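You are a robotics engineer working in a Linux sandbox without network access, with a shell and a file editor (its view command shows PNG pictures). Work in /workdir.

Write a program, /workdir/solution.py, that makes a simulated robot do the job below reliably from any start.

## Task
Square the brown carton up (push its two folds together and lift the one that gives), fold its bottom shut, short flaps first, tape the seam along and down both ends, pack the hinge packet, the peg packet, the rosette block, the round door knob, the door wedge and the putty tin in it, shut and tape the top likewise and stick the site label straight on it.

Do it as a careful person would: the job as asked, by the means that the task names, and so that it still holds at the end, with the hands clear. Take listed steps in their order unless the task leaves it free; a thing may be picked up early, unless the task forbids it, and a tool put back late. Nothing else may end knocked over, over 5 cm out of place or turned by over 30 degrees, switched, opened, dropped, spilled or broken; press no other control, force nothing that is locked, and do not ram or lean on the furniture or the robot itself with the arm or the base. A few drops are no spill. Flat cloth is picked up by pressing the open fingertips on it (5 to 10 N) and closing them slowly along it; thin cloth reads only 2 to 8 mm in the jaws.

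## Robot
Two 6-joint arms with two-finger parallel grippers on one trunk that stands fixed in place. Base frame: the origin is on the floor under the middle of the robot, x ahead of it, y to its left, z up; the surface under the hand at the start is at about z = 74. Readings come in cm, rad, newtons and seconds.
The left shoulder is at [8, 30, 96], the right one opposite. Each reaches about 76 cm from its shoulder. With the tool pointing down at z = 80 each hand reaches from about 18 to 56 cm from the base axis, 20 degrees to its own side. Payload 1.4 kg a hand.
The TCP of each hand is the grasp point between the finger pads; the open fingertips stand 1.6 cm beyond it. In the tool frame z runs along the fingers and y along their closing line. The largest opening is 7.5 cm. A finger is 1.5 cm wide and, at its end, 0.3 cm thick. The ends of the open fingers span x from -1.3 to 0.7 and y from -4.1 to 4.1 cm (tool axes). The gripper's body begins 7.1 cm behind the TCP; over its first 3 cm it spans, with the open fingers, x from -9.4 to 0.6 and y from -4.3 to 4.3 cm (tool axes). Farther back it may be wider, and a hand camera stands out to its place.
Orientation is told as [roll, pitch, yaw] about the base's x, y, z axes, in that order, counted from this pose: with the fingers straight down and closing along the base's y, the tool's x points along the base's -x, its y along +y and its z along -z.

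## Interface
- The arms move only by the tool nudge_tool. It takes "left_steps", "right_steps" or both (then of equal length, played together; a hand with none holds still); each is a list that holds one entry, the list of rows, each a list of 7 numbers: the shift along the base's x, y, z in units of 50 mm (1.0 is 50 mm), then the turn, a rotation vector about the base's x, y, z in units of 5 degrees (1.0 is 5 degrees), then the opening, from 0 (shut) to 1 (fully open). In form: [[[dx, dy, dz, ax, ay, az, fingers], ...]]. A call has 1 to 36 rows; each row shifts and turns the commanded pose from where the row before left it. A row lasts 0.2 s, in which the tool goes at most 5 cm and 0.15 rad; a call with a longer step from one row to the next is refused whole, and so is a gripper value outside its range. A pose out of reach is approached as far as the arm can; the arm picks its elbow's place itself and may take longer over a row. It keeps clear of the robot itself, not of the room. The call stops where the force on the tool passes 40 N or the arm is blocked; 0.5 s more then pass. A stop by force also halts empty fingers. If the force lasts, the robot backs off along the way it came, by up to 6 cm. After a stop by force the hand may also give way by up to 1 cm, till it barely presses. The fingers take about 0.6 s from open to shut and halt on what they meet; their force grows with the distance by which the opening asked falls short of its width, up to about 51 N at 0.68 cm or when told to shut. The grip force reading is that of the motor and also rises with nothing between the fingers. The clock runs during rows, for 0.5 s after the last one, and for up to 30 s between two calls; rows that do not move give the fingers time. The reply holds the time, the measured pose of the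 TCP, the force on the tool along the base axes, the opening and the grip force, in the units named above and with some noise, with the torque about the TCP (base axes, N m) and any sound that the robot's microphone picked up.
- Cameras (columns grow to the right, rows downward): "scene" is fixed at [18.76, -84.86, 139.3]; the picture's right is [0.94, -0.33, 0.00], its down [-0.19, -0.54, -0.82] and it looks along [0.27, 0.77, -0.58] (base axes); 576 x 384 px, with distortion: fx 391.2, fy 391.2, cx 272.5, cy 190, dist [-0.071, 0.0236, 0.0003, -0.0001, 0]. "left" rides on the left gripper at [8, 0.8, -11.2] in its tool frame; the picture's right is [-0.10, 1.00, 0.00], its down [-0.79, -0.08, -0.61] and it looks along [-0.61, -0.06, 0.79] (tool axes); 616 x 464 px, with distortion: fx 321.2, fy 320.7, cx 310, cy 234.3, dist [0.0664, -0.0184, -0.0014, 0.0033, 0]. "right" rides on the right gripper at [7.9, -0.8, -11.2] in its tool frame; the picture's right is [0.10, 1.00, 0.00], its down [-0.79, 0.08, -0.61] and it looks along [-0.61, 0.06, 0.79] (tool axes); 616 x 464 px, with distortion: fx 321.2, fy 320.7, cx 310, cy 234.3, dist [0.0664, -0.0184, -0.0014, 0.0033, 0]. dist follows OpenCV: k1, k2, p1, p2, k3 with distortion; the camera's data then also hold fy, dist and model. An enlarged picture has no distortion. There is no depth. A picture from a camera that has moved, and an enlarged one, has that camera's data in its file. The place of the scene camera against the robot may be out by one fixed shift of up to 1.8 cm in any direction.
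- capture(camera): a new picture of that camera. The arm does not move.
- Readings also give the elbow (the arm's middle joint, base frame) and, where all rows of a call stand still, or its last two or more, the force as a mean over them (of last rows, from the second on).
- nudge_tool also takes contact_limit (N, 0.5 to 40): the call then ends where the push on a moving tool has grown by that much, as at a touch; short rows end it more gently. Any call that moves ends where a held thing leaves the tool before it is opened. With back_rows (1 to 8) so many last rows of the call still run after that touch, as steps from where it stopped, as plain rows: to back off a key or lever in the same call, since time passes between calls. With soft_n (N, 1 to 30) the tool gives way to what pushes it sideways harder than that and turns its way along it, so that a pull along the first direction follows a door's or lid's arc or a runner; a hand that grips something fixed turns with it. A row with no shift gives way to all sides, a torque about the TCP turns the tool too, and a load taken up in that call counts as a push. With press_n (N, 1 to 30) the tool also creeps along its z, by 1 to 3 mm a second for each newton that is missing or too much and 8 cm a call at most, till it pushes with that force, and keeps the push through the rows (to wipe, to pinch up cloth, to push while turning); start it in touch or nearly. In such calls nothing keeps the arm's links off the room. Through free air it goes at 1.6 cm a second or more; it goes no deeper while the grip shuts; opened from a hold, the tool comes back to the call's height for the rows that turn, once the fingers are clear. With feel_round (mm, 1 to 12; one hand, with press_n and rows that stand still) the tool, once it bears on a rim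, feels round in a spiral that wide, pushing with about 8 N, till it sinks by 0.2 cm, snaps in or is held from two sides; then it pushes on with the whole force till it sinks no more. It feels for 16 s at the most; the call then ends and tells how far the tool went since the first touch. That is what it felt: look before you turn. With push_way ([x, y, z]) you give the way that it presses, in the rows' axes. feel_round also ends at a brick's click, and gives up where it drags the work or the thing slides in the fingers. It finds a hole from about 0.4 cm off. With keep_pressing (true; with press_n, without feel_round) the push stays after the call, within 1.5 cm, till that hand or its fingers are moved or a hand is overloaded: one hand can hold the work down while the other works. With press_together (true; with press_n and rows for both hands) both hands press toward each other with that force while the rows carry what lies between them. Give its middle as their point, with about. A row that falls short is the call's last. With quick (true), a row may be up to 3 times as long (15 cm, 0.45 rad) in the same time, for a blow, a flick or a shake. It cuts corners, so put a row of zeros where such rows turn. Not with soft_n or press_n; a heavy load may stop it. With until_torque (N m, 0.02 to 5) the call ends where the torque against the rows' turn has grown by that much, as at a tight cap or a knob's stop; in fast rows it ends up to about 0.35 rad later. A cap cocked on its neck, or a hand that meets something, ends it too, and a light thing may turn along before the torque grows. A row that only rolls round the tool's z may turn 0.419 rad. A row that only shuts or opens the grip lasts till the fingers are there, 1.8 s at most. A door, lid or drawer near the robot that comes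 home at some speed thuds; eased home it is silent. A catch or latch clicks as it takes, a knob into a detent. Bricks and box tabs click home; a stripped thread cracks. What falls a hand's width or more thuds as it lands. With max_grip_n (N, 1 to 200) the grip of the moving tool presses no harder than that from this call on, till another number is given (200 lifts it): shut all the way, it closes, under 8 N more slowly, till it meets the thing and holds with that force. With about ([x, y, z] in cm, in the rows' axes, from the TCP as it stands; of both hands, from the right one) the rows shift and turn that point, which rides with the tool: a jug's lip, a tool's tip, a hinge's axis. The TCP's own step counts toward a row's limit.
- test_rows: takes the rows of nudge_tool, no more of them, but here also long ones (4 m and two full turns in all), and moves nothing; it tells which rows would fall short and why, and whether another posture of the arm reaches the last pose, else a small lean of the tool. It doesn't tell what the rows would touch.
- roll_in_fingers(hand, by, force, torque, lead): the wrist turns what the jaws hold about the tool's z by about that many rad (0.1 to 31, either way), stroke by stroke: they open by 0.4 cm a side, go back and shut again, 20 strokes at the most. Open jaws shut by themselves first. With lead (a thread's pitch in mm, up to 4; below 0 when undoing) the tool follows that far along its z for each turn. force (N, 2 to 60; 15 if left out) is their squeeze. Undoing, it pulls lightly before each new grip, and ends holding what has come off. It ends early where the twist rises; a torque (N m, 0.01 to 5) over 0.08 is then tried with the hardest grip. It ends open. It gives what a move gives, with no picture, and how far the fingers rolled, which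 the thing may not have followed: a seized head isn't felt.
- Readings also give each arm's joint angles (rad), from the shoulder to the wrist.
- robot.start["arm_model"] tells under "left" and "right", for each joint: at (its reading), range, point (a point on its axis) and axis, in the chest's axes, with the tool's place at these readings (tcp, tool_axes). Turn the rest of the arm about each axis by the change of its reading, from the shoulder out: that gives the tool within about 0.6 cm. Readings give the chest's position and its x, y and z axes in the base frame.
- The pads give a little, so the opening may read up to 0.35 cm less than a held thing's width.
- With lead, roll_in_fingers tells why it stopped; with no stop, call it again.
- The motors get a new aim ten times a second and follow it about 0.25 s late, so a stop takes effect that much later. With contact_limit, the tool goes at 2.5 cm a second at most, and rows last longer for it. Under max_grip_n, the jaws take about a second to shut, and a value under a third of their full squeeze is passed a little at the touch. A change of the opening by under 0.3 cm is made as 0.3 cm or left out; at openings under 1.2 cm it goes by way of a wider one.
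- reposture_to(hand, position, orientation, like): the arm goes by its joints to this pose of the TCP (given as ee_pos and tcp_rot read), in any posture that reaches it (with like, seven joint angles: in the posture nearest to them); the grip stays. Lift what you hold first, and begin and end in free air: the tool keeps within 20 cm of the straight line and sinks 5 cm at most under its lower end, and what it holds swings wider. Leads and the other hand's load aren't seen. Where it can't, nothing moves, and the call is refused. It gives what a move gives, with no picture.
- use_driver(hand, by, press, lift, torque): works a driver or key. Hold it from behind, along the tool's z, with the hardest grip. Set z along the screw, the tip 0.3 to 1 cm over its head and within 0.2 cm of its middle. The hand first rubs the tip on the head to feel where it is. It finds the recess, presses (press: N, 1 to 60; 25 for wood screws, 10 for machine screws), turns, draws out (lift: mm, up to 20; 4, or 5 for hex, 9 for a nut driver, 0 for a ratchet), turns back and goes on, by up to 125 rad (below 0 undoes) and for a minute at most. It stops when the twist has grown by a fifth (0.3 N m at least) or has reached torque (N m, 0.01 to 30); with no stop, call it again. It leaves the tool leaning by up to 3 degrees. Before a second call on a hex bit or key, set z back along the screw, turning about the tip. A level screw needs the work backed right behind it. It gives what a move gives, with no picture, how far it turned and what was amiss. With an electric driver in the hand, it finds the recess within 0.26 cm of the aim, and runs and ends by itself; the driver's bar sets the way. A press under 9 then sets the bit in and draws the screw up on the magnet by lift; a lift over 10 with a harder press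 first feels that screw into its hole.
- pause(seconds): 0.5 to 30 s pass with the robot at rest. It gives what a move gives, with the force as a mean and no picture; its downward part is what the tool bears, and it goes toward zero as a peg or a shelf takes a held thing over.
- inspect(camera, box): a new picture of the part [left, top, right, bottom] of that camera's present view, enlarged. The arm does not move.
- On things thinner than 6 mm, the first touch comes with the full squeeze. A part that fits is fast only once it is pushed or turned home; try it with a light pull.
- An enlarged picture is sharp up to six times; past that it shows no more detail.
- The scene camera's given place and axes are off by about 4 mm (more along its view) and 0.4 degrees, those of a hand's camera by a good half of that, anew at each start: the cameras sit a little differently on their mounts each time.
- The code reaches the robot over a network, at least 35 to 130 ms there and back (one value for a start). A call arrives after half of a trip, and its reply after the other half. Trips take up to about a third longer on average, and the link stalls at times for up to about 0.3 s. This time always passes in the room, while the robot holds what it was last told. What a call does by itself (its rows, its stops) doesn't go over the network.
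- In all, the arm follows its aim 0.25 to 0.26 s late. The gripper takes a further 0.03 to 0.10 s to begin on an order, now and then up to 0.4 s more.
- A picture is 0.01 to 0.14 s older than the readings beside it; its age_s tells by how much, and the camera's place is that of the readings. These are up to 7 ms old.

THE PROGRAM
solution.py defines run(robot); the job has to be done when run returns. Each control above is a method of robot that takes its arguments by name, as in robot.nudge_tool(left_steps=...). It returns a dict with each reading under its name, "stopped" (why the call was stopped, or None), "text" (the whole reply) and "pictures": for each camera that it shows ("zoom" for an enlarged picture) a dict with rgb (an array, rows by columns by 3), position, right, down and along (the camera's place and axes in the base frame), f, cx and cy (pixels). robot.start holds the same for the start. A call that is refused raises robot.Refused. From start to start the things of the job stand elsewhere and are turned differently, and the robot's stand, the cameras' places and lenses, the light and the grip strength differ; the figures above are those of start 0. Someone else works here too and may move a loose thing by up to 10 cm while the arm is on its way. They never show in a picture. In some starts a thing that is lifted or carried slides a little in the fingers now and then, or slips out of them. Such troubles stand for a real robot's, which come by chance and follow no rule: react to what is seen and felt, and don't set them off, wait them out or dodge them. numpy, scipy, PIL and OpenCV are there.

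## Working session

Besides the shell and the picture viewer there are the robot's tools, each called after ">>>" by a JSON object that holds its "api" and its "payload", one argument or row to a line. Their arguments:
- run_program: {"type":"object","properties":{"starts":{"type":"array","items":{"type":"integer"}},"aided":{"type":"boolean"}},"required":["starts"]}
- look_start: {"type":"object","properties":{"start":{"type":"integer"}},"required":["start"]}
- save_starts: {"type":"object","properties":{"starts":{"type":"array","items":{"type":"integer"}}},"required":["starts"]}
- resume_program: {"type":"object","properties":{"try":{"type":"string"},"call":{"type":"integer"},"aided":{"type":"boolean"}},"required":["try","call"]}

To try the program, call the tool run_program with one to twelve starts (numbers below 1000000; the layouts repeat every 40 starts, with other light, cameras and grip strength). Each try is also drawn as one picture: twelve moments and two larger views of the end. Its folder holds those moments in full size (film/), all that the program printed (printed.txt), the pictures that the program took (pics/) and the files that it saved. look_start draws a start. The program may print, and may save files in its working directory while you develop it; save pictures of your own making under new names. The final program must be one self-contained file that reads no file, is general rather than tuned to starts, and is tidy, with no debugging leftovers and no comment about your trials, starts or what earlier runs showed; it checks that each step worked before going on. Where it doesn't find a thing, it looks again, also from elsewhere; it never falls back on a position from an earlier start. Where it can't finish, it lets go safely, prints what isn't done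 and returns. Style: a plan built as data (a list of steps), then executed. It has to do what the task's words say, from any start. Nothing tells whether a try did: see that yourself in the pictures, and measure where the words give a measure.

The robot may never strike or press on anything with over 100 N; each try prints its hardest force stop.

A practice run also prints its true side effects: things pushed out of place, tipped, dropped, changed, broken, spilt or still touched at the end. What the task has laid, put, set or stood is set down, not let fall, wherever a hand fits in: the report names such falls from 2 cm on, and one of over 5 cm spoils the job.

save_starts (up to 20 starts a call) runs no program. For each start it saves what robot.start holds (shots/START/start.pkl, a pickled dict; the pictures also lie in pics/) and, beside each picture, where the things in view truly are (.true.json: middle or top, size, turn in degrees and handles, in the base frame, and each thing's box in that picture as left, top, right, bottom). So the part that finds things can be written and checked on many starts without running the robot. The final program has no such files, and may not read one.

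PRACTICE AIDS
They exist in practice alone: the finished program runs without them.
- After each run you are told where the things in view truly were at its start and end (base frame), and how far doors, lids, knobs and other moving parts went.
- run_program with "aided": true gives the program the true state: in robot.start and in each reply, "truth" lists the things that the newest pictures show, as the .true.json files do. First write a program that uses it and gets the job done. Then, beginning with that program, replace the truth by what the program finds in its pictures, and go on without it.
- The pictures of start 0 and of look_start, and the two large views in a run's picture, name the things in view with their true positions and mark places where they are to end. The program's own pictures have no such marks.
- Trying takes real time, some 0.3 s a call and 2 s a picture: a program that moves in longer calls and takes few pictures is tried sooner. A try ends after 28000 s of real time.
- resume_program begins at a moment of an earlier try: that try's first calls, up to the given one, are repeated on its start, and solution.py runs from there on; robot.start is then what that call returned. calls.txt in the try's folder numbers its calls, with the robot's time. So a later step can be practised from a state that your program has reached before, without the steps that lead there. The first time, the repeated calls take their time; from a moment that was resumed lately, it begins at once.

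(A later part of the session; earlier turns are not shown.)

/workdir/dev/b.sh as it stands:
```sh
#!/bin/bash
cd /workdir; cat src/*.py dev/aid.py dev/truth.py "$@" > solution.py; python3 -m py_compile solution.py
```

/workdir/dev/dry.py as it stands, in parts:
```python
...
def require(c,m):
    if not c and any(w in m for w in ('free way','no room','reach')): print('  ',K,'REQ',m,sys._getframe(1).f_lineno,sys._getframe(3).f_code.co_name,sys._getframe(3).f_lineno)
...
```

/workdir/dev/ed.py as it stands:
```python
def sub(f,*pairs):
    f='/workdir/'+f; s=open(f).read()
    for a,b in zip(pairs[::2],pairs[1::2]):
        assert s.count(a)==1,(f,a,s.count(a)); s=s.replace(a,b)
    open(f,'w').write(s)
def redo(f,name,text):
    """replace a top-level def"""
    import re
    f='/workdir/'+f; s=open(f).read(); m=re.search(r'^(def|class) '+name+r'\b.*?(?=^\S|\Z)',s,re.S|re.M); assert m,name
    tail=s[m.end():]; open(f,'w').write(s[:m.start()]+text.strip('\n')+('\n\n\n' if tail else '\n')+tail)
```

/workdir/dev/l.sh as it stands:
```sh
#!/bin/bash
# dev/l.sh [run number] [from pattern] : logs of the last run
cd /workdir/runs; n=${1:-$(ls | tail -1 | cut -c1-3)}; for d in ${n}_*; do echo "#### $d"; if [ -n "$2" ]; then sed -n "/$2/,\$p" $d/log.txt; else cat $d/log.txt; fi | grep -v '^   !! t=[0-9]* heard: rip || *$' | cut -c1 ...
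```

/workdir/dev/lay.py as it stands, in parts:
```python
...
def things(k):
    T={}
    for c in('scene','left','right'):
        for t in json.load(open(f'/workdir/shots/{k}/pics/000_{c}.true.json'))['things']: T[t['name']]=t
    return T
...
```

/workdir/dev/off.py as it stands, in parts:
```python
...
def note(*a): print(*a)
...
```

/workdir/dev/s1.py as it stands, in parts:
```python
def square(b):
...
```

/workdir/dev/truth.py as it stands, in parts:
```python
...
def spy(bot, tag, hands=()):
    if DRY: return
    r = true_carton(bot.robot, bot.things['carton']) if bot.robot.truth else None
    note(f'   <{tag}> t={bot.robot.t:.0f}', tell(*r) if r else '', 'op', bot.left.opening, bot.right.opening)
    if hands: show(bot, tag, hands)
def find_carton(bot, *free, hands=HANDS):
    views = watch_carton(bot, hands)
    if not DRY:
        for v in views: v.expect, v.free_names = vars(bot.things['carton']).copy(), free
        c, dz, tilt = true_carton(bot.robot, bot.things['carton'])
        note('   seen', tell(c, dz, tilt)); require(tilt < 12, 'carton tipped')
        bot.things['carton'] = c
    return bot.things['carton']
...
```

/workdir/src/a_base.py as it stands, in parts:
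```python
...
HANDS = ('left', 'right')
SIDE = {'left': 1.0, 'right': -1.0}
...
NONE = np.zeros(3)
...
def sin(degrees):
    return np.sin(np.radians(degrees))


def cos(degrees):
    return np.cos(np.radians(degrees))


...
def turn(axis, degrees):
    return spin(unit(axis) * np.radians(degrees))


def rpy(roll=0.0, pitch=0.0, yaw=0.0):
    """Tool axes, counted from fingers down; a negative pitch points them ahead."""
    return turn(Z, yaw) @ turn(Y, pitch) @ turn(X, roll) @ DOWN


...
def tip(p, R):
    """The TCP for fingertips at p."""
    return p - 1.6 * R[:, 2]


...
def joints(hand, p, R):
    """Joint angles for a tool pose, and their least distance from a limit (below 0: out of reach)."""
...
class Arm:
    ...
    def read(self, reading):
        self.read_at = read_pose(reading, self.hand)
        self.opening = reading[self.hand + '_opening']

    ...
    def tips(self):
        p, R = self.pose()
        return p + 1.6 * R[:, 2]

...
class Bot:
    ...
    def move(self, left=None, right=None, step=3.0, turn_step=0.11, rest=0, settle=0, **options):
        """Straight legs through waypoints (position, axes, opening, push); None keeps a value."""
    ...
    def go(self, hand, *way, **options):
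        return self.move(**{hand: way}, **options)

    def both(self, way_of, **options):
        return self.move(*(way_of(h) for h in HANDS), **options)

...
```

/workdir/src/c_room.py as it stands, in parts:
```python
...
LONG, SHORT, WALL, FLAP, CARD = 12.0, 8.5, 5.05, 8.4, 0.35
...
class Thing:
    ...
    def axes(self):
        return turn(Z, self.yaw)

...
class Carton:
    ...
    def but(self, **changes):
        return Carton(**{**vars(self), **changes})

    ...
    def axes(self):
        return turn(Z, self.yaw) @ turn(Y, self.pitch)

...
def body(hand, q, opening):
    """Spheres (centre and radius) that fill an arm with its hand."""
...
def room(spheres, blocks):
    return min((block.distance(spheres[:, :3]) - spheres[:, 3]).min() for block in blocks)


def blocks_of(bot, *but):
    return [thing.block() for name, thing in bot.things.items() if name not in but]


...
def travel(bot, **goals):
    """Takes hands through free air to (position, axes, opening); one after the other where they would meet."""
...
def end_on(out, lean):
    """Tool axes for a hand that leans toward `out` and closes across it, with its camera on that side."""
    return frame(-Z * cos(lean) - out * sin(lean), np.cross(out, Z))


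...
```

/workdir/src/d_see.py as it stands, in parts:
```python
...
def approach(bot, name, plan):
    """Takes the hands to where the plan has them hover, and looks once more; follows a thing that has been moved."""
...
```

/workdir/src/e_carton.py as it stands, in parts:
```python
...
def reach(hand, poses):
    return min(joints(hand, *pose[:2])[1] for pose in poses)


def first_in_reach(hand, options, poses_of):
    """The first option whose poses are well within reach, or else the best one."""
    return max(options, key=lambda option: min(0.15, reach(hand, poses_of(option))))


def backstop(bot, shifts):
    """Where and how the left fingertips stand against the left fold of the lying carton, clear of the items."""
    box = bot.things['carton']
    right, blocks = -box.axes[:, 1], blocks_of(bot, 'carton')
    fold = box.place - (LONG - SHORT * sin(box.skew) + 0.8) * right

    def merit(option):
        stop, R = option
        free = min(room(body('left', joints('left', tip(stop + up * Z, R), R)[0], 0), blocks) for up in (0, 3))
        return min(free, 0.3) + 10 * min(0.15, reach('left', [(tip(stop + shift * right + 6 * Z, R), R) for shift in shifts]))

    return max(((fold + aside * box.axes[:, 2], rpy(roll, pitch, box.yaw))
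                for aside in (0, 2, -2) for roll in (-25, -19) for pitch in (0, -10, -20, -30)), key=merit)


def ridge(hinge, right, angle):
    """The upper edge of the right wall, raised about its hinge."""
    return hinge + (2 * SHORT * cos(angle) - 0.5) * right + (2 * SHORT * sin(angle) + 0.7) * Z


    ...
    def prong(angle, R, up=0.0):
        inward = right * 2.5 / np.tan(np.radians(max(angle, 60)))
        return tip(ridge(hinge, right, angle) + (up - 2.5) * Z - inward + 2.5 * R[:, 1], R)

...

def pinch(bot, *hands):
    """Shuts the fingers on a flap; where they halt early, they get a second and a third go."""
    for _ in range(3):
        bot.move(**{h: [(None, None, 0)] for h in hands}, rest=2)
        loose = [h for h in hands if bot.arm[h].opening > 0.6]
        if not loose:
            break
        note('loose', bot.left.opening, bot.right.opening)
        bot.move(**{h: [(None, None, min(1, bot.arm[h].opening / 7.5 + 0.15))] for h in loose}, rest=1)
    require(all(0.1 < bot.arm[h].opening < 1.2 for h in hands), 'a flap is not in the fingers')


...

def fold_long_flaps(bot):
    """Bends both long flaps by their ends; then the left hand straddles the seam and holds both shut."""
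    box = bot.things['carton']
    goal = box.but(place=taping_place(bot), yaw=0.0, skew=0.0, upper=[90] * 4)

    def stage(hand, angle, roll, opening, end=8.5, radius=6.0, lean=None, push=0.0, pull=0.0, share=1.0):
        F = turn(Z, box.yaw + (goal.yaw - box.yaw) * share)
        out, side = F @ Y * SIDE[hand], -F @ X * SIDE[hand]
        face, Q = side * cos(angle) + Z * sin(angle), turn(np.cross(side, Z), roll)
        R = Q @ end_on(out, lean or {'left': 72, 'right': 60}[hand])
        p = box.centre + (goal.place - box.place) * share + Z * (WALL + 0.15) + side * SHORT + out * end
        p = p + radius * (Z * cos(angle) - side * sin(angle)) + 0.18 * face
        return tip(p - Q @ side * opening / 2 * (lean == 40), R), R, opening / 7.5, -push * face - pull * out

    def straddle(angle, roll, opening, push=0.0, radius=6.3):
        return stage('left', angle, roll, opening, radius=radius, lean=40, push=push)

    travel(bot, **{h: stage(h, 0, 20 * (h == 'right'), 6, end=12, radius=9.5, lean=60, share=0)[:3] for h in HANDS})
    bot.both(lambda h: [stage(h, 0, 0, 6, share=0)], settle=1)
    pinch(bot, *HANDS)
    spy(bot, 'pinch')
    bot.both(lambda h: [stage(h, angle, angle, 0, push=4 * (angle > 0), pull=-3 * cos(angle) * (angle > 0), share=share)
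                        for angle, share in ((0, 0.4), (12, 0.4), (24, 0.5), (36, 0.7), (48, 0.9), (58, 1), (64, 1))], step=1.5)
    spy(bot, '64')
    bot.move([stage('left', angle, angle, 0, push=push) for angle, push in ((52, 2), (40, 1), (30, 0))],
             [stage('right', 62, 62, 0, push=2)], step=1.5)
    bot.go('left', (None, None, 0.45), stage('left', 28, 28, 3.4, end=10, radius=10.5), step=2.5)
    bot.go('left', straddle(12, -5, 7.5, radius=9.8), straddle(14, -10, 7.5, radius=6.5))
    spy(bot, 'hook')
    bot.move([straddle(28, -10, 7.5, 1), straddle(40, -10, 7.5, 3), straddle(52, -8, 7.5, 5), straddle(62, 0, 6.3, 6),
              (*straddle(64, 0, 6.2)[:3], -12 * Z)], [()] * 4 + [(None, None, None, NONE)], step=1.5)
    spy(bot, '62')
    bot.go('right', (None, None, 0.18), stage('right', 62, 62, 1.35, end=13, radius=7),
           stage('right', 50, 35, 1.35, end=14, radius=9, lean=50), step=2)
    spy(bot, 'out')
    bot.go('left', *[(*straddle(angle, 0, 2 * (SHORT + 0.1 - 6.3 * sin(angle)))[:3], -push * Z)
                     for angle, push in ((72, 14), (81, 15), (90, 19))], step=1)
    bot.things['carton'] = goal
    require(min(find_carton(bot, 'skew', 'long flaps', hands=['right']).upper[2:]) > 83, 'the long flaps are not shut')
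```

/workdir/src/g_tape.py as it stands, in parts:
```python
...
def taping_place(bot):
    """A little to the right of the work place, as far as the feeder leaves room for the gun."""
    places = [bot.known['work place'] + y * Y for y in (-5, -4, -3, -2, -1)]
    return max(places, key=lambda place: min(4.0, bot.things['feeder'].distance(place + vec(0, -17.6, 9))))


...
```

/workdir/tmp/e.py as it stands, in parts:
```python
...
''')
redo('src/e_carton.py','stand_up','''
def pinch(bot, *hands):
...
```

```bash
cd /workdir
cat dev/ed.py dev/x2.py dev/dry.py; cat src/g_tape.py src/f_turn.py
```

```text
def sub(f,*pairs):
    f='/workdir/'+f; s=open(f).read()
    for a,b in zip(pairs[::2],pairs[1::2]):
        assert s.count(a)==1,(f,a,s.count(a)); s=s.replace(a,b)
    open(f,'w').write(s)
def redo(f,name,text):
    """replace a top-level def"""
    import re
    f='/workdir/'+f; s=open(f).read(); m=re.search(r'^(def|class) '+name+r'\b.*?(?=^\S|\Z)',s,re.S|re.M); assert m,name
    tail=s[m.end():]; open(f,'w').write(s[:m.start()]+text.strip('\n')+('\n\n\n' if tail else '\n')+tail)
def run(robot): dev_play(robot, [(calibrate,), (take_stock,), (park_gun,), (open_fold,), (bend_open,), (stand_up,), (true_up,), (fold_short_flaps, 163, 3), (fold_long_flaps,), (tape_seam,), (turn_round,), (hold_down,), (tape_seam,), (lay_over,), (stand_up,), (fold_short_flaps, 155, 30), (fold_long_flaps,), (tape_seam,), (turn_round,), (hold_down,), (tape_seam,), (return_gun,)])
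"""dry run: python3 dev/dry.py exp.py layouts... -> reach margins and gaps per step"""
import sys,glob,pickle,json,os,numpy as np
os.makedirs('/workdir/tmp/dry',exist_ok=True); exp=os.path.abspath(sys.argv[1]); os.chdir('/workdir/tmp/dry')
W=[]
def DRY(b,hand,p,R=None,opening=None):
    if hand is None:
        if W:
            m=min(W,key=lambda w:w[0]); g=min(W,key=lambda w:w[1]); c=min(W,key=lambda w:w[2][0]); out=[]
            if m[0]<.04: out.append(f'margin {m[0]:.2f} {m[3][0]} {m[4].round()} q={np.degrees(m[5]).round()} L{m[6]}')
            if g[1]<0.5: out.append(f'arms {g[1]:.1f} L{g[6]}')
            if c[2][0]<0.7: out.append(f'{c[2][1]} {c[2][0]:.1f} {c[3][0]} {c[4].round()} L{c[6]}')
            if out: print(f'  {K} {p}:',' | '.join(out))
        W.clear(); return
    q,mg=joints(hand,p,R); B=body(hand,q,7.5*opening); AT[hand]=B; o='left' if hand=='right' else 'right'
    H=np.vstack([B,moved(b.arm[hand].held,p,R)]); f=sys._getframe()
    while f.f_code.co_name in('DRY','solve','move','go','both'): f=f.f_back
    cl=[(room(B[:-3],[PLATFORM]),'platform')]+[(room(H,[t.block()]),n) for n,t in b.things.items() if n!='carton' and not (n==b.known.get('target'))]
    W.append((mg,gap(B,AT[o]) if o in AT else 9,min(cl),hand,p,q,f'{f.f_code.co_name}:{f.f_lineno-f.f_code.co_firstlineno}'+(f'<{f.f_back.f_code.co_name}' if f.f_code.co_name=='travel' else '')))
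AT={}
exec(''.join(open(f).read() for f in sorted(glob.glob('/workdir/src/*.py'))+['/workdir/dev/aid.py','/workdir/dev/truth.py',exp]))
class Fake:
    Refused=Exception
    def __init__(s,k):
        s.start=pickle.load(open(f'/workdir/shots/{k}/start.pkl','rb')); s.r={k:v for k,v in s.start.items() if k!='pictures'}; s.r.update(text='',stopped=None); T={}
        for c in('scene','left','right'):
            for t in json.load(open(f'/workdir/shots/{k}/pics/000_{c}.true.json'))['things']: T[t['name']]=t
        for d in sorted(glob.glob(f'/workdir/runs/*_start{k}/views.pkl'))[:1]:
            for v in pickle.load(open(d,'rb'))['views'][:22]: T.update({n:t for n,t in v['truth'].items() if n not in T})
        if 'label feeder' not in T:
            l=T['site label']; T['label feeder']=dict(l,name='label feeder',centre=vec(*l['centre'])+2.6*turn(Z,l['yaw']+90)@X)
        if 'blue tape gun' not in T: T['blue tape gun']=dict(name='blue tape gun',centre=[T['brown carton']['centre'][0]+3,T['brown carton']['centre'][1]-39,76.9],yaw=0,foot_top_z=[74])
        s.start['truth']=list(T.values()); s.pose={h:read_pose(s.r,h) for h in HANDS}
    def nudge_tool(s,**k):
        for h in HANDS:
            for row in k.get(h+'_steps',[[]])[0]:
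                p,R=s.pose[h]; s.pose[h]=(p+5*vec(*row[:3]),spin(np.radians(5*vec(*row[3:6])))@R); s.r[h+'_opening']=max(row[6]*7.5,.27)
            s.r[h+'_ee_pos']=s.pose[h][0]; s.r[h+'_tcp_rot']=Rotation.from_matrix(s.pose[h][1]@DOWN).as_euler('xyz')
        s.r['t']+=.5+.2*max(len(k.get(h+'_steps',[[]])[0]) for h in HANDS); return dict(s.r)
    def pause(s,seconds): s.r['t']+=seconds; return dict(s.r)
def calibrate(b): to_posture(b,REST)
def require(c,m):
    if not c and any(w in m for w in ('free way','no room','reach')): print('  ',K,'REQ',m,sys._getframe(1).f_lineno,sys._getframe(3).f_code.co_name,sys._getframe(3).f_lineno)
def close_up(*a): pass
DevBot.look=lambda *a,**k:None
Arm.pose=lambda s:getattr(s,'aim',None) or chain(s.hand,s.angles())[:2]
Bot.settle=lambda *a:None
for K in (map(int,sys.argv[2:]) if sys.argv[2:] else range(20)):
    AT.clear(); W.clear(); f=Fake(K); run(f)
print('t',round(f.r['t']))


# ---------------------------------------------------------------- the tape gun

ROLLER, HANDLE, ROLL = vec(14.15, -5.05, 0), vec(-7, -1.7, 0.1), vec(3.4, 0.8, 0)
AHEAD, REVERSED = rpy(0, -35, 0), rpy(0, 0, 180)
GUN = np.array([(u, -1.7, 0, 1.9) for u in (-13.8, -11, -8, -5)]
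               + [(*(ROLL + 2.8 * turn(Z, angle) @ X), 3.0) for angle in range(0, 360, 60)]
               + [(10, -3, 0, 2.9), (14.15, -5, 1.5, 1.4), (14.15, -5, -1.5, 1.4)])


def hold_of(gun, grip, up=0.0):
    return gun.centre + gun.axes @ HANDLE + up * Z, gun.axes @ grip


def taping_place(bot):
    """A little to the right of the work place, as far as the feeder leaves room for the gun."""
    places = [bot.known['work place'] + y * Y for y in (-5, -4, -3, -2, -1)]
    return max(places, key=lambda place: min(4.0, bot.things['feeder'].distance(place + vec(0, -17.6, 9))))


def parking_place(bot):
    """A free place where the gun lies across the right arm, so that the hand can take it either way round."""
    place = taping_place(bot)
    flat = bot.things['carton'].block()
    fixed = [bot.things['feeder'], Thing((30, 34, 27), place + 2 * Y)]
    lying = fixed + [Thing(flat.size + vec(0, 4, 0), flat.centre, flat.yaw)]
    choices = []
    for radius in range(18, 49, 2):
        for bearing in range(-80, 40, 4):
            for across in (-110, -100, -90, -80, -70, 70, 80, 90, 100, 110):
                axes = turn(Z, bearing + across)
                gun = Thing(SIZES['gun'], vec(6, -30, 0) + turn(Z, bearing) @ X * radius - axes @ HANDLE, bearing + across)
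                spheres = moved(GUN, gun.centre, axes)
                on_table = min(spheres[4:, 0].min() - bot.known['front edge'], spheres[4:, 1].min() - bot.known['right edge'])
                choices.append((min(room(spheres, lying), on_table + 1, 5.0), gun))
    best = (-np.inf, None)
    for free, gun in sorted(choices, key=lambda c: (-c[0], norm(c[1].centre - bot.things['gun'].centre))):
        if free <= best[0]:
            break
        poses = [hold_of(gun, grip, up) for grip in (AHEAD, REVERSED) for up in (0, 8)]
        hands = [PLATFORM, fixed[0], Thing((17.4, 24.4, 19.2), place)]
        if reach('right', poses) > 0.08:
            free = min(free, *(1 + room(body('right', joints('right', *pose)[0], 5)[:-3], hands) for pose in poses))
            best = max(best, (free, gun), key=lambda choice: choice[0])
    require(best[0] > 0.5, 'there is no room to lay the tape gun by')
    note('park', best[0], best[1].centre, best[1].yaw)
    return best[1]


def take_gun(bot, grip):
    def plan():
        p, R = hold_of(bot.things['gun'], grip)
        return dict(right=(p - 5 * R[:, 2] + 2 * Z, R, 1)), p, R

    find_gun(bot)
    _, p, R = approach(bot, 'gun', plan)
    gun, arm = bot.things['gun'], bot.right
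    bot.known['target'] = 'gun'
    bot.go('right', (p - 3.5 * R[:, 2], R, 0.8), settle=1)
    bot.go('right', (p,), step=1, settle=1)
    bot.go('right', (None, None, 0), rest=4)
    require(1.5 < arm.opening < 2.9, 'the handle of the tape gun is not in the fingers')
    p, R = arm.pose()
    shift, axes = R.T @ (gun.centre - p), grip.T
    shift[1] = -(axes @ HANDLE)[1]
    bot.known['gun in hand'] = shift, axes
    arm.held, arm.load, arm.point = moved(GUN, shift, axes), (4.5, shift + axes @ X), shift + axes @ ROLLER
    del bot.things['gun']
    spy_gun(bot, 'taken')
    bot.go('right', (arm.aim[0] + 9 * Z,), step=2)


def gun_pose(bot, point, at, axes):
    """The tool pose that brings a point of the held gun to a place, with the gun's axes as given."""
    shift, held = bot.known['gun in hand']
    R = axes @ held.T
    return at - axes @ point - R @ shift, R


def lay_gun(bot, gun):
    arm = bot.right
    p, R = gun_pose(bot, NONE, gun.centre, gun.axes)
    travel(bot, right=(p + 9 * Z, R, 0))
    bot.go('right', (p + 3 * Z,), settle=1)
    spy_gun(bot, 'over')
    bot.go('right', (p,), step=0.6, rest=1)
    arm.held, arm.load, arm.point = np.zeros((0, 4)), (0.0, NONE), 1.2 * Z
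    bot.go('right', (None, None, 0.7), rest=3)
    bot.go('right', (p - 5 * R[:, 2] + 2 * Z,))
    bot.things['gun'] = gun
    spy_gun(bot, 'laid')


def park_gun(bot):
    bot.known['home of the gun'], bot.known['parking place'] = bot.things['gun'], parking_place(bot)
    take_gun(bot, AHEAD)
    lay_gun(bot, bot.known['parking place'])


def return_gun(bot):
    home = bot.known['home of the gun']
    take_gun(bot, AHEAD)
    lay_gun(bot, home)
    gun = find_gun(bot)
    require(norm(gun.centre - home.centre) < 4 and abs(wrap(gun.yaw - home.yaw)) < 20, 'the tape gun is not back in its place')


def hold_down(bot):
    """The left hand presses on both long flaps, near the left end of the seam."""
    box = bot.things['carton']
    R = end_on(box.axes[:, 1], 40)
    p = tip(box.centre + 8.5 * box.axes[:, 1] + (WALL + CARD) * Z, R)
    travel(bot, left=(p + 4 * Z, R, 0.65))
    bot.go('left', (p + Z,), (p,), (None, None, None, -16 * Z), step=1)


def tape_seam(bot):
    """One strip: up the right end wall, along the whole seam and over the far edge, where it is cut."""
    take_gun(bot, REVERSED)
    box = bot.things['carton']
    top, along = box.centre + (WALL + CARD) * Z, box.axes[:, 1]

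    def stage(y, z, lean, push=NONE):
        u, v = along * sin(lean) - Z * cos(lean), -along * cos(lean) - Z * sin(lean)
        return *gun_pose(bot, ROLLER, top + y * along + z * Z, np.column_stack([u, v, np.cross(u, v)])), 0, push

    travel(bot, right=stage(-16, 2, 8)[:3])
    bot.go('right', stage(-15, -5.5, 8), step=1.5, settle=1)
    spy_gun(bot, 'near')
    bot.heard = ''
    bot.go('right', stage(-13.4, -5.5, 8), stage(-13.4, -5.5, 8, 5.5 * along), step=0.5, rest=2)
    spy_gun(bot, 'touch')
    bot.go('right', stage(-13.4, -0.5, 8, 5.5 * along), stage(-13.4, 1, 8, 2 * along), stage(-12.2, 1.6, 5, along),
           stage(-11.5, 1.3, 0, -2 * Z), stage(-11, 1.2, 0, -8 * Z), stage(-1, 1.2, 0, along - 8 * Z), step=0.8)
    spy_gun(bot, 'top')
    require('rip' in bot.heard, 'no tape has come off the roll')
    p, R = bot.left.aim
    bot.go('left', (None, None, None, NONE), (p + 3 * Z,), step=1)
    bot.go('left', (p + 5 * Z + 10 * along,), *swing('left', (p + 5 * Z + 10 * along, R), posture('left', ASIDE), 3), step=4.5)
    bot.go('right', stage(11.5, 1.2, -10, along - 7 * Z), stage(12.5, 1.2, -12), step=1)
    spy_gun(bot, 'end')
    bot.heard = ''
    for y, z, lean in ((16, 0.5, -15), (16, -3, -15), (16, -4.5, -10), (16.3, -4.3, -3), (16.6, -3.8, 4), (17, -3, 11)):
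        bot.go('right', stage(y, z, lean), step=1)
        spy_gun(bot, 'cut')
        if 'snap' in bot.heard:
            break
    require('snap' in bot.heard, 'the tape is not cut')
    bot.go('right', stage(17, 5, -5), stage(-12, 7, 0), step=4)
    lay_gun(bot, bot.known['parking place'])
    find_carton(bot, 'long flaps')


ASIDE = (-50, -15, 115, 65, 90, -20)


# ---------------------------------------------------------------- turning the carton

def swivel(bot, half, lever, first, degrees, place):
    """Turns the shut carton on the table: two fingers push opposite walls, each near one end of its wall."""
    box = bot.things['carton']
    top = box.centre[2] + WALL + CARD

    def stage(hand, share, push=0.0, away=0.0, up=0.0):
        out = turn(Z, first + degrees * share) @ X * SIDE[hand]
        edge = box.place + (place - box.place) * share + out * (half + CARD / 2 + away)
        edge = level(edge + np.cross(Z, out) * lever * np.sign(degrees), top + up)
        offset = edge - vec(6, 30 * SIDE[hand], top)
        R = rpy(0, -np.clip(2 * (norm(offset) - 37), 15, 35) - 1.5 * up, heading(offset))
        return against(edge, -out, R, 2.5), R, 0, -push * out

    travel(bot, **{h: stage(h, 0, away=1.6, up=5)[:3] for h in HANDS})
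    bot.both(lambda h: [stage(h, 0, away=1.6), stage(h, 0)], step=2)
    count = int(abs(degrees) / 10) + 1
    bot.both(lambda h: [stage(h, share, 1.5) for share in line(0, 1, count + 1)[1:]], step=1.5, rest=1)
    spy(bot, 'swivel')
    bot.both(lambda h: [stage(h, 1, away=1.5), stage(h, 1, away=2, up=5)], step=2)
    bot.things['carton'] = box.but(place=place, yaw=wrap(box.yaw + degrees, 180) if abs(first + degrees - 90) < 45 and half == LONG
                                   else box.yaw + degrees)
    return find_carton(bot)


def turn_round(bot):
    """Turns the carton end for end."""
    place = taping_place(bot)
    box = bot.things['carton']
    box = swivel(bot, SHORT, 8, box.yaw, 100 - box.yaw, place)
    box = swivel(bot, LONG, 5.5, box.yaw - 90, 180 - box.yaw, place)
    require(abs(box.yaw) < 14 and norm(box.place - place) < 5, 'the carton has not turned round')


def clasp(bot, tilt, degrees, place, yaw, depth=0.0, force=8.0):
    """Takes the carton between both open hands by its end walls, turns it about its length and sets it down."""
    box = bot.things['carton']
    goal = box.but(place=place, yaw=yaw, pitch=box.pitch + degrees)

    def stage(hand, share, push=0.0, away=0.0, up=0.0):
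        now = box.but(place=box.place + (place - box.place) * share, yaw=box.yaw + (yaw - box.yaw) * share,
                      pitch=box.pitch + degrees * share)
        out, F = now.axes[:, 1] * SIDE[hand], turn(Z, now.yaw) @ turn(Y, tilt + degrees * share)
        R = frame(F @ X * cos(52) - out * sin(52), np.cross(F @ X, out))
        return tip(now.centre + out * (LONG + CARD + away) - F @ X * depth + Z * up, R), R, 0.8, -push * out

    lift = 1.0 if degrees else 0.0
    travel(bot, **{h: stage(h, 0, away=3, up=2)[:3] for h in HANDS})
    bot.both(lambda h: [stage(h, 0, away=1)], settle=1)
    bot.both(lambda h: [stage(h, 0), stage(h, 0, force)], step=0.6)
    spy(bot, 'clasp')
    bot.both(lambda h: [stage(h, share, force, up=lift) for share in line(0, 1, 10)], step=1.5)
    spy(bot, 'turned')
    bot.both(lambda h: [stage(h, 1, force, up=-0.2), stage(h, 1), stage(h, 1, away=1.5)], step=0.6)
    bot.both(lambda h: [stage(h, 1, away=3, up=3)])
    bot.things['carton'] = goal


def lay_over(bot):
    """Lays the carton on a long wall, with its open end toward the robot."""
    clasp(bot, 25, 90, vec(max(43, bot.known['work place'][0] - 1), -2, TABLE), 0.0)
    box = bot.things['carton']
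    bot.things['carton'] = box.but(pitch=-90.0, upper=box.lower, lower=box.upper)
    find_carton(bot)
```

```bash
cd /workdir && W=150 dev/l.sh 064 '== 6' | head -24; cat dev/off.py | head -50; ls runs/064_start0/film | head -20
```

```text
#### 064_start0
== 6 true_up t=165.9 call=105 cpu=0
   <over> t=177 xy=[38.8 -0.7] yaw=7 skew=-4 up=[167 168  -1  -1] lo=[1 0 1 0] op 7.5 7.5
   seen xy=[38.8 -0.9] yaw=6 skew=-2 up=[108 108  -1  -1] lo=[1 0 1 0]
== 7 fold_short_flaps t=182.5 call=113 cpu=0
   <pinch> t=190 xy=[40. -1.] yaw=5 skew=-2 up=[103 103  -2   0] lo=[1 0 1 0] op 0.26 0.27
   <64> t=193 xy=[40.6 -5.3] yaw=-3 skew=-2 up=[98 99 54 53] lo=[1 0 1 0] op 0.27 0.48
   <hook> t=199 xy=[39.9 -4.2] yaw=1 skew=-1 up=[98 99 43 52] lo=[1 0 1 1] DZ=1.0 TILT=7 op 7.45 0.31
   <62> t=202 xy=[41.6 -5.3] yaw=-8 skew=-2 up=[98 99 51 55] lo=[1 0 1 0] op 6.31 0.27
   <out> t=204 xy=[41.7 -6.7] yaw=-9 skew=0 up=[98 98 57 61] lo=[1 0 1 0] op 6.29 1.38
   seen xy=[41.6 -6.6] yaw=-6 skew=-1 up=[98 98 91 34] lo=[1 0 4 0]
FAILED in 8 fold_long_flaps t=208 Trouble('the long flaps are not shut')  | require:26 < fold_long_flaps:975
[fail] t=208 l p=[38.9  3.8 93.7] dp=[-0.2 -0.7 -0.7] dR=[-2.  2.  1.] P=[  0.5   0.7 -16.5] op=4.74 gf=0.1
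[fail] t=208 r p=[ 25.4 -24.3 110.3] dp=[0.2 0.3 0.8] dR=[ 1. -2.  1.] P=[-0.4 -0.2 -2.6] op=7.5 gf=0.0
#### 064_start1
#### 064_start5
"""offline: from off import *  -> all of src + views(run)"""
import sys,glob,pickle,os,json,time,numpy as np
np.set_printoptions(precision=2,suppress=True,linewidth=170,legacy='1.25')
exec(''.join(open(f).read() for f in sorted(glob.glob('/workdir/src/*.py'))))
def note(*a): print(*a)
import types
SOL = sys.modules['sol'] = types.ModuleType('sol')
for _c in (Thing, Carton): _c.__module__ = 'sol'; setattr(SOL, _c.__name__, _c)
def views(run,pick=lambda v:True):
    d=f'/workdir/runs/{run}'; D=pickle.load(open(d+'/views.pkl','rb'))
    if not os.path.exists(d+'/sums.pkl'): pickle.dump({int(cv2.imread(f).sum()):f for f in glob.glob(d+'/pics/*.png')},open(d+'/sums.pkl','wb'))
    S=pickle.load(open(d+'/sums.pkl','rb')); out=[]
    for w in D['views']:
        v=View.__new__(View); v.__dict__.update(w)
        if not pick(v) or v.sum not in S: continue
        v.file=S[v.sum]; v.rgb=cv2.imread(v.file)[...,::-1].copy(); v.free=np.full(v.rgb.shape[:2],255,np.uint8)
        if v.camera in HANDS: cv2.fillPoly(v.free,[FINGER_OUTLINE],0)
        out.append(v)
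    return out,D
def mont(ims,cols,width,f='/workdir/tmp/m.png'):
    ims=[cv2.resize(i if i.ndim==3 else cv2.cvtColor(i,cv2.COLOR_GRAY2RGB),(width,int(width*ims[0].shape[0]/ims[0].shape[1])),interpolation=cv2.INTER_AREA) for i in ims]; ims+=[ims[0]*0]*(-len(ims)%cols)
    cv2.imwrite(f,np.vstack([np.hstack(ims[i:i+cols]) for i in range(0,len(ims),cols)])[...,::-1])
def recal(run):
    """survey views of a run, calibrated afresh (cached)"""
    V,D=views(run); f=f'/workdir/runs/{run}/cal.pkl'; V=V[:22]
    if not os.path.exists(f):
        for v in V: v.eye,v.axes=v.given
        found,_=adjust(V[1:]); V[0].correct(None,found['scene'][1]); pickle.dump((found,[(v.eye,v.axes) for v in V]),open(f,'wb'))
    found,P=pickle.load(open(f,'rb'))
    for v,p in zip(V,P): v.eye,v.axes=p; v.arms={h:(q+found[h][0],o) for h,(q,o) in v.arms.items()}
    return V,D
def poly(im,v,P,col=(0,255,0),k=1,closed=True):
    P=np.array(P); Q=np.vstack([np.linspace(a,b,12) for a,b in zip(P,np.roll(P,-1,0))][:None if closed else -1]); px=v.project(Q)*k+(k-1)/2
    for a,b in zip(px,px[1:]):
        if np.isfinite(a+b).all() and abs(a).max()<1e4: cv2.line(im,tuple((a*16).astype(int)),tuple((b*16).astype(int)),col,1,cv2.LINE_AA,4)
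def drawblock(im,v,t,col=(0,255,0),k=1):
    C=lambda z:[t.centre+t.axes@(t.size/2*vec(a,b,z)) for a,b in((1,1),(1,-1),(-1,-1),(-1,1))]
    poly(im,v,C(1),col,k); poly(im,v,C(-1),col,k)
    for a,b in zip(C(1),C(-1)): poly(im,v,[a,b],col,k,False)
def snap(run,name,nth=0):
    S=[s for s in pickle.load(open(f'/workdir/runs/{run}/state.pkl','rb')).values() if s['name']==name][nth]
    b=Bot.__new__(Bot); b.arm={h:Arm.__new__(Arm) for h in HANDS}
    for h in HANDS: b.arm[h].__dict__.update(S['arms'][h])
    b.left,b.right=b.arm['left'],b.arm['right']; b.things,b.known,b.mount=S['things'],S['known'],S['mount']; return b
00_0s.png
01_18s.png
02_32s.png
03_52s.png
04_69s.png
05_85s.png
06_97s.png
07_118s.png
08_143s.png
09_174s.png
10_193s.png
11_208s.png
```

```bash
cd /workdir && python3 - <<'E'
import sys; sys.path.insert(0,'dev')
from ed import *
import re
s=open('src/e_carton.py').read()
a=s.index('def ridge('); b=s.index('def pinch(')
open('tmp/old_open.py','w').write(s[a:b])
s=s[:a]+'''def prong(flat, angle, R, depth, push=0.0):
    """The pose at which the lower of the open right fingers bears the right fold, raised by an angle."""
    right = -flat.axes[:, 1]
    up, out = right * cos(angle) + Z * sin(angle), right * sin(angle) - Z * cos(angle)
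    corner = flat.place + (LONG - SHORT) * right + CARD * (Z + out) + 2 * SHORT * up + 2 * flat.axes[:, 2]
    slope = max(angle, np.degrees(np.arccos(R[2, 1])))
    return tip(corner - depth * (right * cos(slope) + Z * sin(slope)) + 2.5 * R[:, 1], R), R, 5 / 7.5, -push * right


def square_up(bot):
    """Pushes the two folds of the flat carton together, lifts the one that gives and bends the walls past square.

    To start the fold, a left fingertip holds the lower layer down by the ledge of its long flap.
    """
    def fork(roll, pitch):
        return turn(Z, bot.things['carton'].yaw) @ turn(X, roll) @ rpy(0, pitch)

    def plan():
        flat = bot.things['carton']
        right, near = -flat.axes[:, 1], flat.axes[:, 2]
        shift = max(0.0, (flat.place[1] + 10.5) / -right[1]) * right
        shifted = flat.but(place=flat.place + shift)
        pitch = first_in_reach('right', range(-12, -50, -6), lambda pitch: [
            prong(flat, 22, fork(62, pitch), 2.5), prong(flat, 90, fork(30, pitch), 2.2), prong(shifted, 139, fork(30, pitch), 2.2)])
        RL = turn(Z, flat.yaw) @ turn(Y, -20) @ rpy(0, 0, -90)
        ledge = tip(flat.place - 7 * right + (WALL + FLAP + 0.15) * near + 0.6 * Z, RL)
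        p, R = prong(flat, 2, fork(30, pitch), 0.2)[:2]
        return dict(left=(ledge + 1.5 * near + 5 * Z, RL, 1), right=(p + 1.5 * right + 6 * Z, R, 1)), flat, shift, pitch, ledge

    hover, flat, shift, pitch, ledge = approach(bot, 'carton', plan)
    right, near, R = -flat.axes[:, 1], flat.axes[:, 2], fork(30, pitch)
    bot.move([(*hover['left'][:2], 0), (ledge + 1.5 * near,)],
             [(*hover['right'][:2], 5 / 7.5), (prong(flat, 2, R, 0.2)[0] + 1.5 * right,)], step=1.2, settle=2)
    bot.go('left', (ledge - 0.5 * near,), step=0.5, settle=1)
    note('ledge', bot.left.tips(), bot.right.tips())
    bot.go('left', (ledge - 0.5 * near - 0.25 * Z, None, None, -4 * Z), (None, None, None, -15 * Z - 3 * near), step=0.5)
    note('pressed', bot.left.tips())
    bot.go('right', prong(flat, 2, R, 0.2), prong(flat, 2, R, 0.2, 4), step=0.6)
    bot.go('right', *[prong(flat, angle, fork(roll, pitch), depth, push)
                      for angle, roll, depth, push in ((8, 32, 0.5, 3.5), (15, 45, 1.2, 2), (22, 62, 2.5, 0.5))], step=0.8)
    spy(bot, '22')
    bot.go('left', (None, None, None, NONE), (ledge + near + 2 * Z,), step=1.5)
    spy(bot, 'let go')
    bot.things['carton'] = flat.but(skew=-70.0)
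    stop, RL = backstop(bot, flat, shift)
    travel(bot, left=(tip(stop - right + 5 * Z, RL), RL, 0))
    bot.go('left', (tip(stop - right + 0.5 * Z, RL),), (tip(stop + 0.15 * Z, RL),), step=1, settle=1)
    spy(bot, 'stop')
    bot.move([(tip(stop, RL), None, None, 2 * right - 8 * Z)], [prong(flat, 22, fork(25, pitch), 1.5, 4)], step=1)
    spy(bot, 'rolled')
    bot.go('right', *[prong(flat, angle, R, 2.2, push) for angle, push in ((28, 7), (40, 4), (55, 3), (72, 2.5), (90, 2.5))], step=1.2)
    spy(bot, '90')
    flat, stop = flat.but(place=flat.place + shift), stop + 0.9 * Z
    bot.move([(tip(stop, RL), None, None, 2 * right), (tip(stop + shift, RL),)], [(), prong(flat, 90, R, 2.2, 2.5)], step=1.5)
    stop = stop + shift

    def bend(angle, down):
        return *prong(flat, angle, R, 2.2)[:3], -right * (down > 0) - down * Z

    bot.go('right', bend(97, 6), step=1)
    spy(bot, 'press')
    bot.go('left', (tip(stop + Z - 4 * right, RL), None, None, NONE), (tip(stop + 10 * Z - 9 * right, RL),),
           (tip(stop + 22 * Z - 14 * right - 8 * X, RL),))
    bot.go('right', *[bend(angle, 6) for angle in (110, 122, 135, 139)], step=1.5, rest=1)
    spy(bot, '139')
    bot.go('right', *[bend(angle, 0) for angle in (125, 110, 95, 80)], step=1)
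    p = prong(flat, 72, R, 1.2)[0]
    bot.go('right', (p,), (p + 3 * right + 5 * Z,), step=2)
    bot.things['carton'] = flat.but(place=flat.place - 7 * right, skew=-10.0)
    require(find_carton(bot, 'skew').skew > -30, 'the carton has not stayed open')


'''+s[b:]
open('src/e_carton.py','w').write(s)
redo('src/e_carton.py','backstop','''
def backstop(bot, flat, shift):
    """Where and how the left fingertips stand against the left fold of the flat carton, clear of the items."""
    fold, blocks = flat.place + (LONG + SHORT + 0.8) * flat.axes[:, 1], blocks_of(bot, 'carton')

    def merit(option):
        stop, R = option
        free = min(room(body('left', joints('left', tip(stop + up * Z, R), R)[0], 0), blocks) for up in (0, 3))
        return min(free, 0.3) + 10 * min(0.15, reach('left', [(tip(stop + way + 6 * Z, R), R) for way in (NONE, shift)]))

    return max(((fold + aside * flat.axes[:, 2], rpy(roll, pitch, flat.yaw))
                for aside in (2, 3.5, 0) for roll in (-25, -19) for pitch in (0, -10, -20, -30)), key=merit)
''')
redo('src/e_carton.py','fold_long_flaps','''
def fold_long_flaps(bot):
    """Bends both long flaps by their ends. The right fingers come to lie on the near flap, which frees the left hand
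    to straddle the seam and hold both flaps shut."""
    box = bot.things['carton']
    goal = box.but(place=taping_place(bot), yaw=0.0, skew=0.0, upper=[90] * 4)

    def stage(hand, angle, opening, push=0.0, share=1.0, back=0.0, up=0.0):
        F = turn(Z, box.yaw + (goal.yaw - box.yaw) * share)
        out, side = F @ Y * SIDE[hand], -F @ X * SIDE[hand]
        lean, end, radius = {'left': (73, 9.8, 5.6), 'right': (60, 8.5, 6.0)}[hand]
        face = side * cos(angle) + Z * sin(angle)
        R = turn(np.cross(side, Z), angle) @ end_on(out, lean - 2 * up)
        p = box.centre + (goal.place - box.place) * share + Z * (WALL + 0.15) + side * SHORT + out * (end + back)
        p = p + (radius + up) * (Z * cos(angle) - side * sin(angle)) + CARD / 2 * face
        return tip(p, R), R, opening / 7.5, -push * face

    def straddle(angle, push=0.0, up=0.0):
        R = end_on(Y, 40)
        p = goal.centre + 8.5 * Y + Z * (WALL + CARD + 6.3 * cos(angle) + up)
        return tip(p, R), R, 2 * (SHORT + 0.1 - 6.3 * sin(angle)) / 7.5, -push * Z

    travel(bot, **{h: stage(h, 0, 6, share=0, back=3.5, up=3.5)[:3] for h in HANDS})
    bot.both(lambda h: [stage(h, 0, 6, share=0)], settle=1)
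    pinch(bot, *HANDS)
    spy(bot, 'pinch')
    bot.both(lambda h: [stage(h, angle, 0, push, share) for angle, push, share in
                        ((0, 0, 0.4), (12, 4, 0.5), (24, 6, 0.6), (36, 6, 0.8), (48, 5, 1))], step=1.5)
    spy(bot, '48')
    bot.go('left', stage('left', 60, 0, 6), stage('left', 72, 0, 6), step=1.5)
    spy(bot, 'near')
    bot.go('right', stage('right', 58, 0, 6), stage('right', 66, 0, 9), step=1.5)
    spy(bot, 'trap')
    bot.move([stage('left', 70, 1.0), stage('left', 70, 1.0, back=4)], [stage('right', 68, 0, 12)], step=1.2)
    spy(bot, 'out')
    p, R = bot.left.aim
    bot.go('left', (p + 4 * Z, R), straddle(72, up=4.5), step=3)
    bot.go('left', straddle(72, up=1), straddle(72, 13), step=1)
    spy(bot, 'straddle')
    bot.go('right', stage('right', 68, 0.9, 2), stage('right', 68, 0.9, back=4.5), stage('right', 55, 0.9, back=6.5, up=3), step=1.5)
    spy(bot, 'right out')
    bot.go('left', straddle(81, 16), straddle(90, 19), step=1)
    bot.things['carton'] = goal
    require(min(find_carton(bot, 'skew', 'long flaps', hands=['right']).upper[2:]) > 83, 'the long flaps are not shut')
''')
sub('dev/x2.py','(open_fold,), (bend_open,), ','(square_up,), ','163, 3','157, 3')
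E
python3 dev/dry.py dev/x2.py 2>&1 | grep -E 'square_up|long_flaps|FAILED|Error' | cut -c1-190
```

```text
  0 fold_long_flaps: margin -0.47 l [36. 10. 99.] q=[  7.  46.  75. 114.  10. -76.] Lfold_long_flaps:35
  0 fold_long_flaps: margin -0.23 l [36. 10. 91.] q=[  7.  55.  80. 101.  10. -76.] Lfold_long_flaps:35
  1 square_up: margin 0.01 r [ 53. -21.  97.] q=[ 1. 57. 26. 87. 59. -1.] Lsquare_up:58
  1 fold_long_flaps: margin -0.80 l [42. 10. 99.] q=[  6.  66.  40. 134.  11. -79.] Lfold_long_flaps:35
  1 fold_long_flaps: margin -0.56 l [42. 10. 91.] q=[  6.  71.  48. 120.  11. -79.] Lfold_long_flaps:35
  2 square_up: margin 0.03 r [ 36. -63.  92.] q=[ -55.   45.   57.   86.   56. -104.] Ltravel:15<approach | hinge packet -0.7 l [49. 33. 76.] Lsquare_up:37
  2 fold_long_flaps: margin -0.72 l [41. 10. 99.] q=[  7.  61.  48. 129.  11. -78.] Lfold_long_flaps:35
  2 fold_long_flaps: margin -0.49 l [41. 10. 91.] q=[  7.  68.  55. 116.  11. -78.] Lfold_long_flaps:35
  3 fold_long_flaps: margin -0.47 l [36. 10. 99.] q=[  7.  46.  75. 114.  10. -76.] Lfold_long_flaps:35
  3 fold_long_flaps: margin -0.23 l [36. 10. 91.] q=[  7.  55.  80. 101.  10. -76.] Lfold_long_flaps:35
  4 fold_long_flaps: margin -0.47 l [36. 10. 99.] q=[  7.  46.  75. 114.  10. -76.] Lfold_long_flaps:35
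  4 fold_long_flaps: margin -0.23 l [36. 10. 91.] q=[  7.  55.  80. 101.  10. -76.] Lfold_long_flaps:35
  5 square_up: arms -3.6 Lsquare_up:44 | round door knob 0.4 l [43. 42. 76.] Lsquare_up:37
  5 fold_long_flaps: margin -0.58 l [36. 12. 99.] q=[  5.  48.  75. 121.  13. -83.] Lfold_long_flaps:35
  5 fold_long_flaps: margin -0.35 l [36. 12. 91.] q=[  5.  56.  79. 108.  13. -83.] Lfold_long_flaps:35
  6 square_up: hinge packet 0.5 l [40. 30. 76.] Lsquare_up:37
  6 fold_long_flaps: margin -0.47 l [36. 10. 99.] q=[  7.  46.  75. 114.  10. -76.] Lfold_long_flaps:35
  6 fold_long_flaps: margin -0.23 l [36. 10. 91.] q=[  7.  55.  80. 101.  10. -76.] Lfold_long_flaps:35
  7 square_up: margin 0.00 l [36. 38. 97.] q=[-24.  28.  75.  88.  67. -26.] Ltravel:15<square_up | arms 0.1 Lsquare_up:44 | platform -1.2 l [23. 22. 76.] Lsquare_up:22
  7 fold_long_flaps: margin -0.62 l [36. 13. 99.] q=[  3.  48.  75. 123.  14. -86.] Lfold_long_flaps:35
  7 fold_long_flaps: margin -0.39 l [36. 13. 91.] q=[  3.  57.  79. 110.  14. -86.] Lfold_long_flaps:35
  8 fold_long_flaps: margin -0.51 l [37. 10. 99.] q=[  7.  49.  71. 117.  10. -76.] Lfold_long_flaps:35
  8 fold_long_flaps: margin -0.28 l [37. 10. 91.] q=[  7.  57.  76. 104.  10. -76.] Lfold_long_flaps:35
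  9 fold_long_flaps: margin -0.72 l [41. 10. 99.] q=[  7.  61.  48. 129.  11. -78.] Lfold_long_flaps:35
  9 fold_long_flaps: margin -0.49 l [41. 10. 91.] q=[  7.  68.  55. 116.  11. -78.] Lfold_long_flaps:35
KeyError: 'site label'
```

```bash
cd /workdir && python3 - <<'E'
import sys; sys.path.insert(0,'dev')
from ed import *
sub('src/e_carton.py',"""        R = turn(np.cross(side, Z), angle) @ end_on(out, lean - 2 * up)
""","""        R = turn(np.cross(side, Z), angle if roll is None else roll) @ end_on(out, lean - 3 * up)
""","share=1.0, back=0.0, up=0.0):","share=1.0, back=0.0, up=0.0, roll=None):",
"{'left': (73, 9.8, 5.6), 'right': (60, 8.5, 6.0)}","{'left': (72, 9.8, 5.6), 'right': (60, 8.5, 6.0)}",
"""    bot.go('left', stage('left', 60, 0, 6), stage('left', 72, 0, 6), step=1.5)
""","""    bot.go('left', stage('left', 58, 0, 7, roll=56), stage('left', 68, 0, 8, roll=58), step=1.5)
""","""stage('right', 58, 0, 6), stage('right', 66, 0, 9)""","""stage('right', 56, 0, 7), stage('right', 63, 0, 10)""",
"""    bot.move([stage('left', 70, 1.0), stage('left', 70, 1.0, back=4)], [stage('right', 68, 0, 12)], step=1.2)
""","""    bot.move([stage('left', 63, 1.0, roll=56), stage('left', 63, 1.0, back=3, roll=52)], [stage('right', 63, 0, 13)], step=1.2)
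""","""    p, R = bot.left.aim
    bot.go('left', (p + 4 * Z, R), straddle(72, up=4.5), step=3)
    bot.go('left', straddle(72, up=1), straddle(72, 13), step=1)
""","""    bot.go('left', stage('left', 35, 3, back=3, up=4, roll=15), straddle(60, up=4.5), step=3)
    bot.go('left', straddle(60, up=0.8), straddle(62, 6), straddle(66, 14), step=1)
""","""stage('right', 68, 0.9, 2), stage('right', 68, 0.9, back=4.5), stage('right', 55, 0.9, back=6.5, up=3)""","""stage('right', 63, 0.9, 2), stage('right', 63, 0.9, back=4.5), stage('right', 50, 0.9, back=6, up=3)""",
"straddle(81, 16), straddle(90, 19)","straddle(73, 15), straddle(81, 16), straddle(90, 19)",
"""        RL = turn(Z, flat.yaw) @ turn(Y, -20) @ rpy(0, 0, -90)
        ledge = tip(flat.place - 7 * right + (WALL + FLAP + 0.15) * near + 0.6 * Z, RL)
""","""        ledge = flat.place - 7 * right + (WALL + FLAP + 0.15) * near + 0.6 * Z
        RL = turn(Z, flat.yaw) @ turn(Y, np.interp(ledge[0], [22, 26], [-12, -20])) @ rpy(0, 0, -90)
        ledge = tip(ledge, RL)
""")
E
python3 dev/dry.py dev/x2.py 0 1 2 3 4 5 6 7 8 9 2>&1 | grep -E 'square_up|long_flaps|FAILED|Error' | cut -c1-190
```

```text
  0 fold_long_flaps: margin -0.01 r [ 48. -13. 104.] q=[ 10.  39.  44.  88.  41. -79.] Ltravel:15<fold_long_flaps
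  1 square_up: margin 0.01 r [ 53. -21.  97.] q=[ 1. 57. 26. 87. 59. -1.] Lsquare_up:59
  1 fold_long_flaps: margin -0.24 r [ 52. -13. 102.] q=[  9.  58.  14. 102.  41. -81.] Ltravel:15<fold_long_flaps
  2 square_up: margin 0.03 r [ 36. -63.  92.] q=[ -55.   45.   57.   86.   56. -104.] Ltravel:15<approach | hinge packet -0.7 l [49. 33. 76.] Lsquare_up:38
  2 fold_long_flaps: margin -0.25 r [ 51. -13. 102.] q=[  9.  58.  14. 102.  41. -81.] Ltravel:15<fold_long_flaps
  3 fold_long_flaps: margin -0.01 r [ 48. -13. 104.] q=[ 10.  39.  44.  88.  41. -79.] Ltravel:15<fold_long_flaps
  4 fold_long_flaps: margin -0.01 r [ 48. -13. 104.] q=[ 10.  39.  44.  88.  41. -79.] Ltravel:15<fold_long_flaps
  5 square_up: arms -3.6 Lsquare_up:45 | round door knob 0.4 l [43. 42. 76.] Lsquare_up:38
  5 fold_long_flaps: margin -0.05 l [36. 11. 96.] q=[  6.  38.  87.  90.  13. -73.] Lfold_long_flaps:32
  6 square_up: hinge packet 0.5 l [40. 30. 76.] Lsquare_up:38
  6 fold_long_flaps: margin -0.01 r [ 48. -13. 104.] q=[ 10.  39.  44.  88.  41. -79.] Ltravel:15<fold_long_flaps
  7 square_up: arms 0.1 Lsquare_up:45 | platform -0.5 l [23. 22. 76.] Lsquare_up:23
  7 fold_long_flaps: margin -0.13 l [36. 12. 96.] q=[  5.  39.  86.  95.  14. -78.] Lfold_long_flaps:32
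  8 fold_long_flaps: margin -0.07 r [ 49. -13. 104.] q=[ 10.  44.  36.  92.  41. -80.] Ltravel:15<fold_long_flaps
  9 fold_long_flaps: margin -0.25 r [ 51. -13. 102.] q=[  9.  58.  14. 102.  41. -81.] Ltravel:15<fold_long_flaps
```

```bash
cd /workdir && python3 - <<'E'
import sys; sys.path.insert(0,'dev')
from ed import *
sub('src/e_carton.py',"end_on(out, lean - 3 * up)","end_on(out, lean + tilt)","up=0.0, roll=None):","up=0.0, roll=None, tilt=0.0):",
"stage(h, 0, 6, share=0, back=3.5, up=3.5)[:3]","stage(h, 0, 6, share=0, back=4, up=2, roll=15 * (h == 'right'))[:3]",
"stage('left', 63, 1.0, back=3, roll=52)","stage('left', 63, 1.0, back=3, roll=50, tilt=-3)",
"back=3, up=4, roll=15)","back=3, up=4, roll=15, tilt=-15)",
"stage('right', 50, 0.9, back=6, up=3)","stage('right', 50, 0.9, back=6, up=3, tilt=-8)")
E
python3 dev/dry.py dev/x2.py 0 1 5 7  2>&1 | grep -E 'long_flaps|FAILED|Error' | cut -c1-190; dev/b.sh dev/x2.py
```

```text
  1 fold_long_flaps: margin -0.17 l [42.  9. 96.] q=[  9.  52.  60.  98.  15. -68.] Lfold_long_flaps:32
  5 fold_long_flaps: margin -0.06 l [36. 11. 96.] q=[  7.  38.  85.  91.  16. -73.] Lfold_long_flaps:32
  7 fold_long_flaps: margin -0.13 l [36. 12. 96.] q=[  6.  39.  84.  95.  17. -77.] Lfold_long_flaps:32
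```

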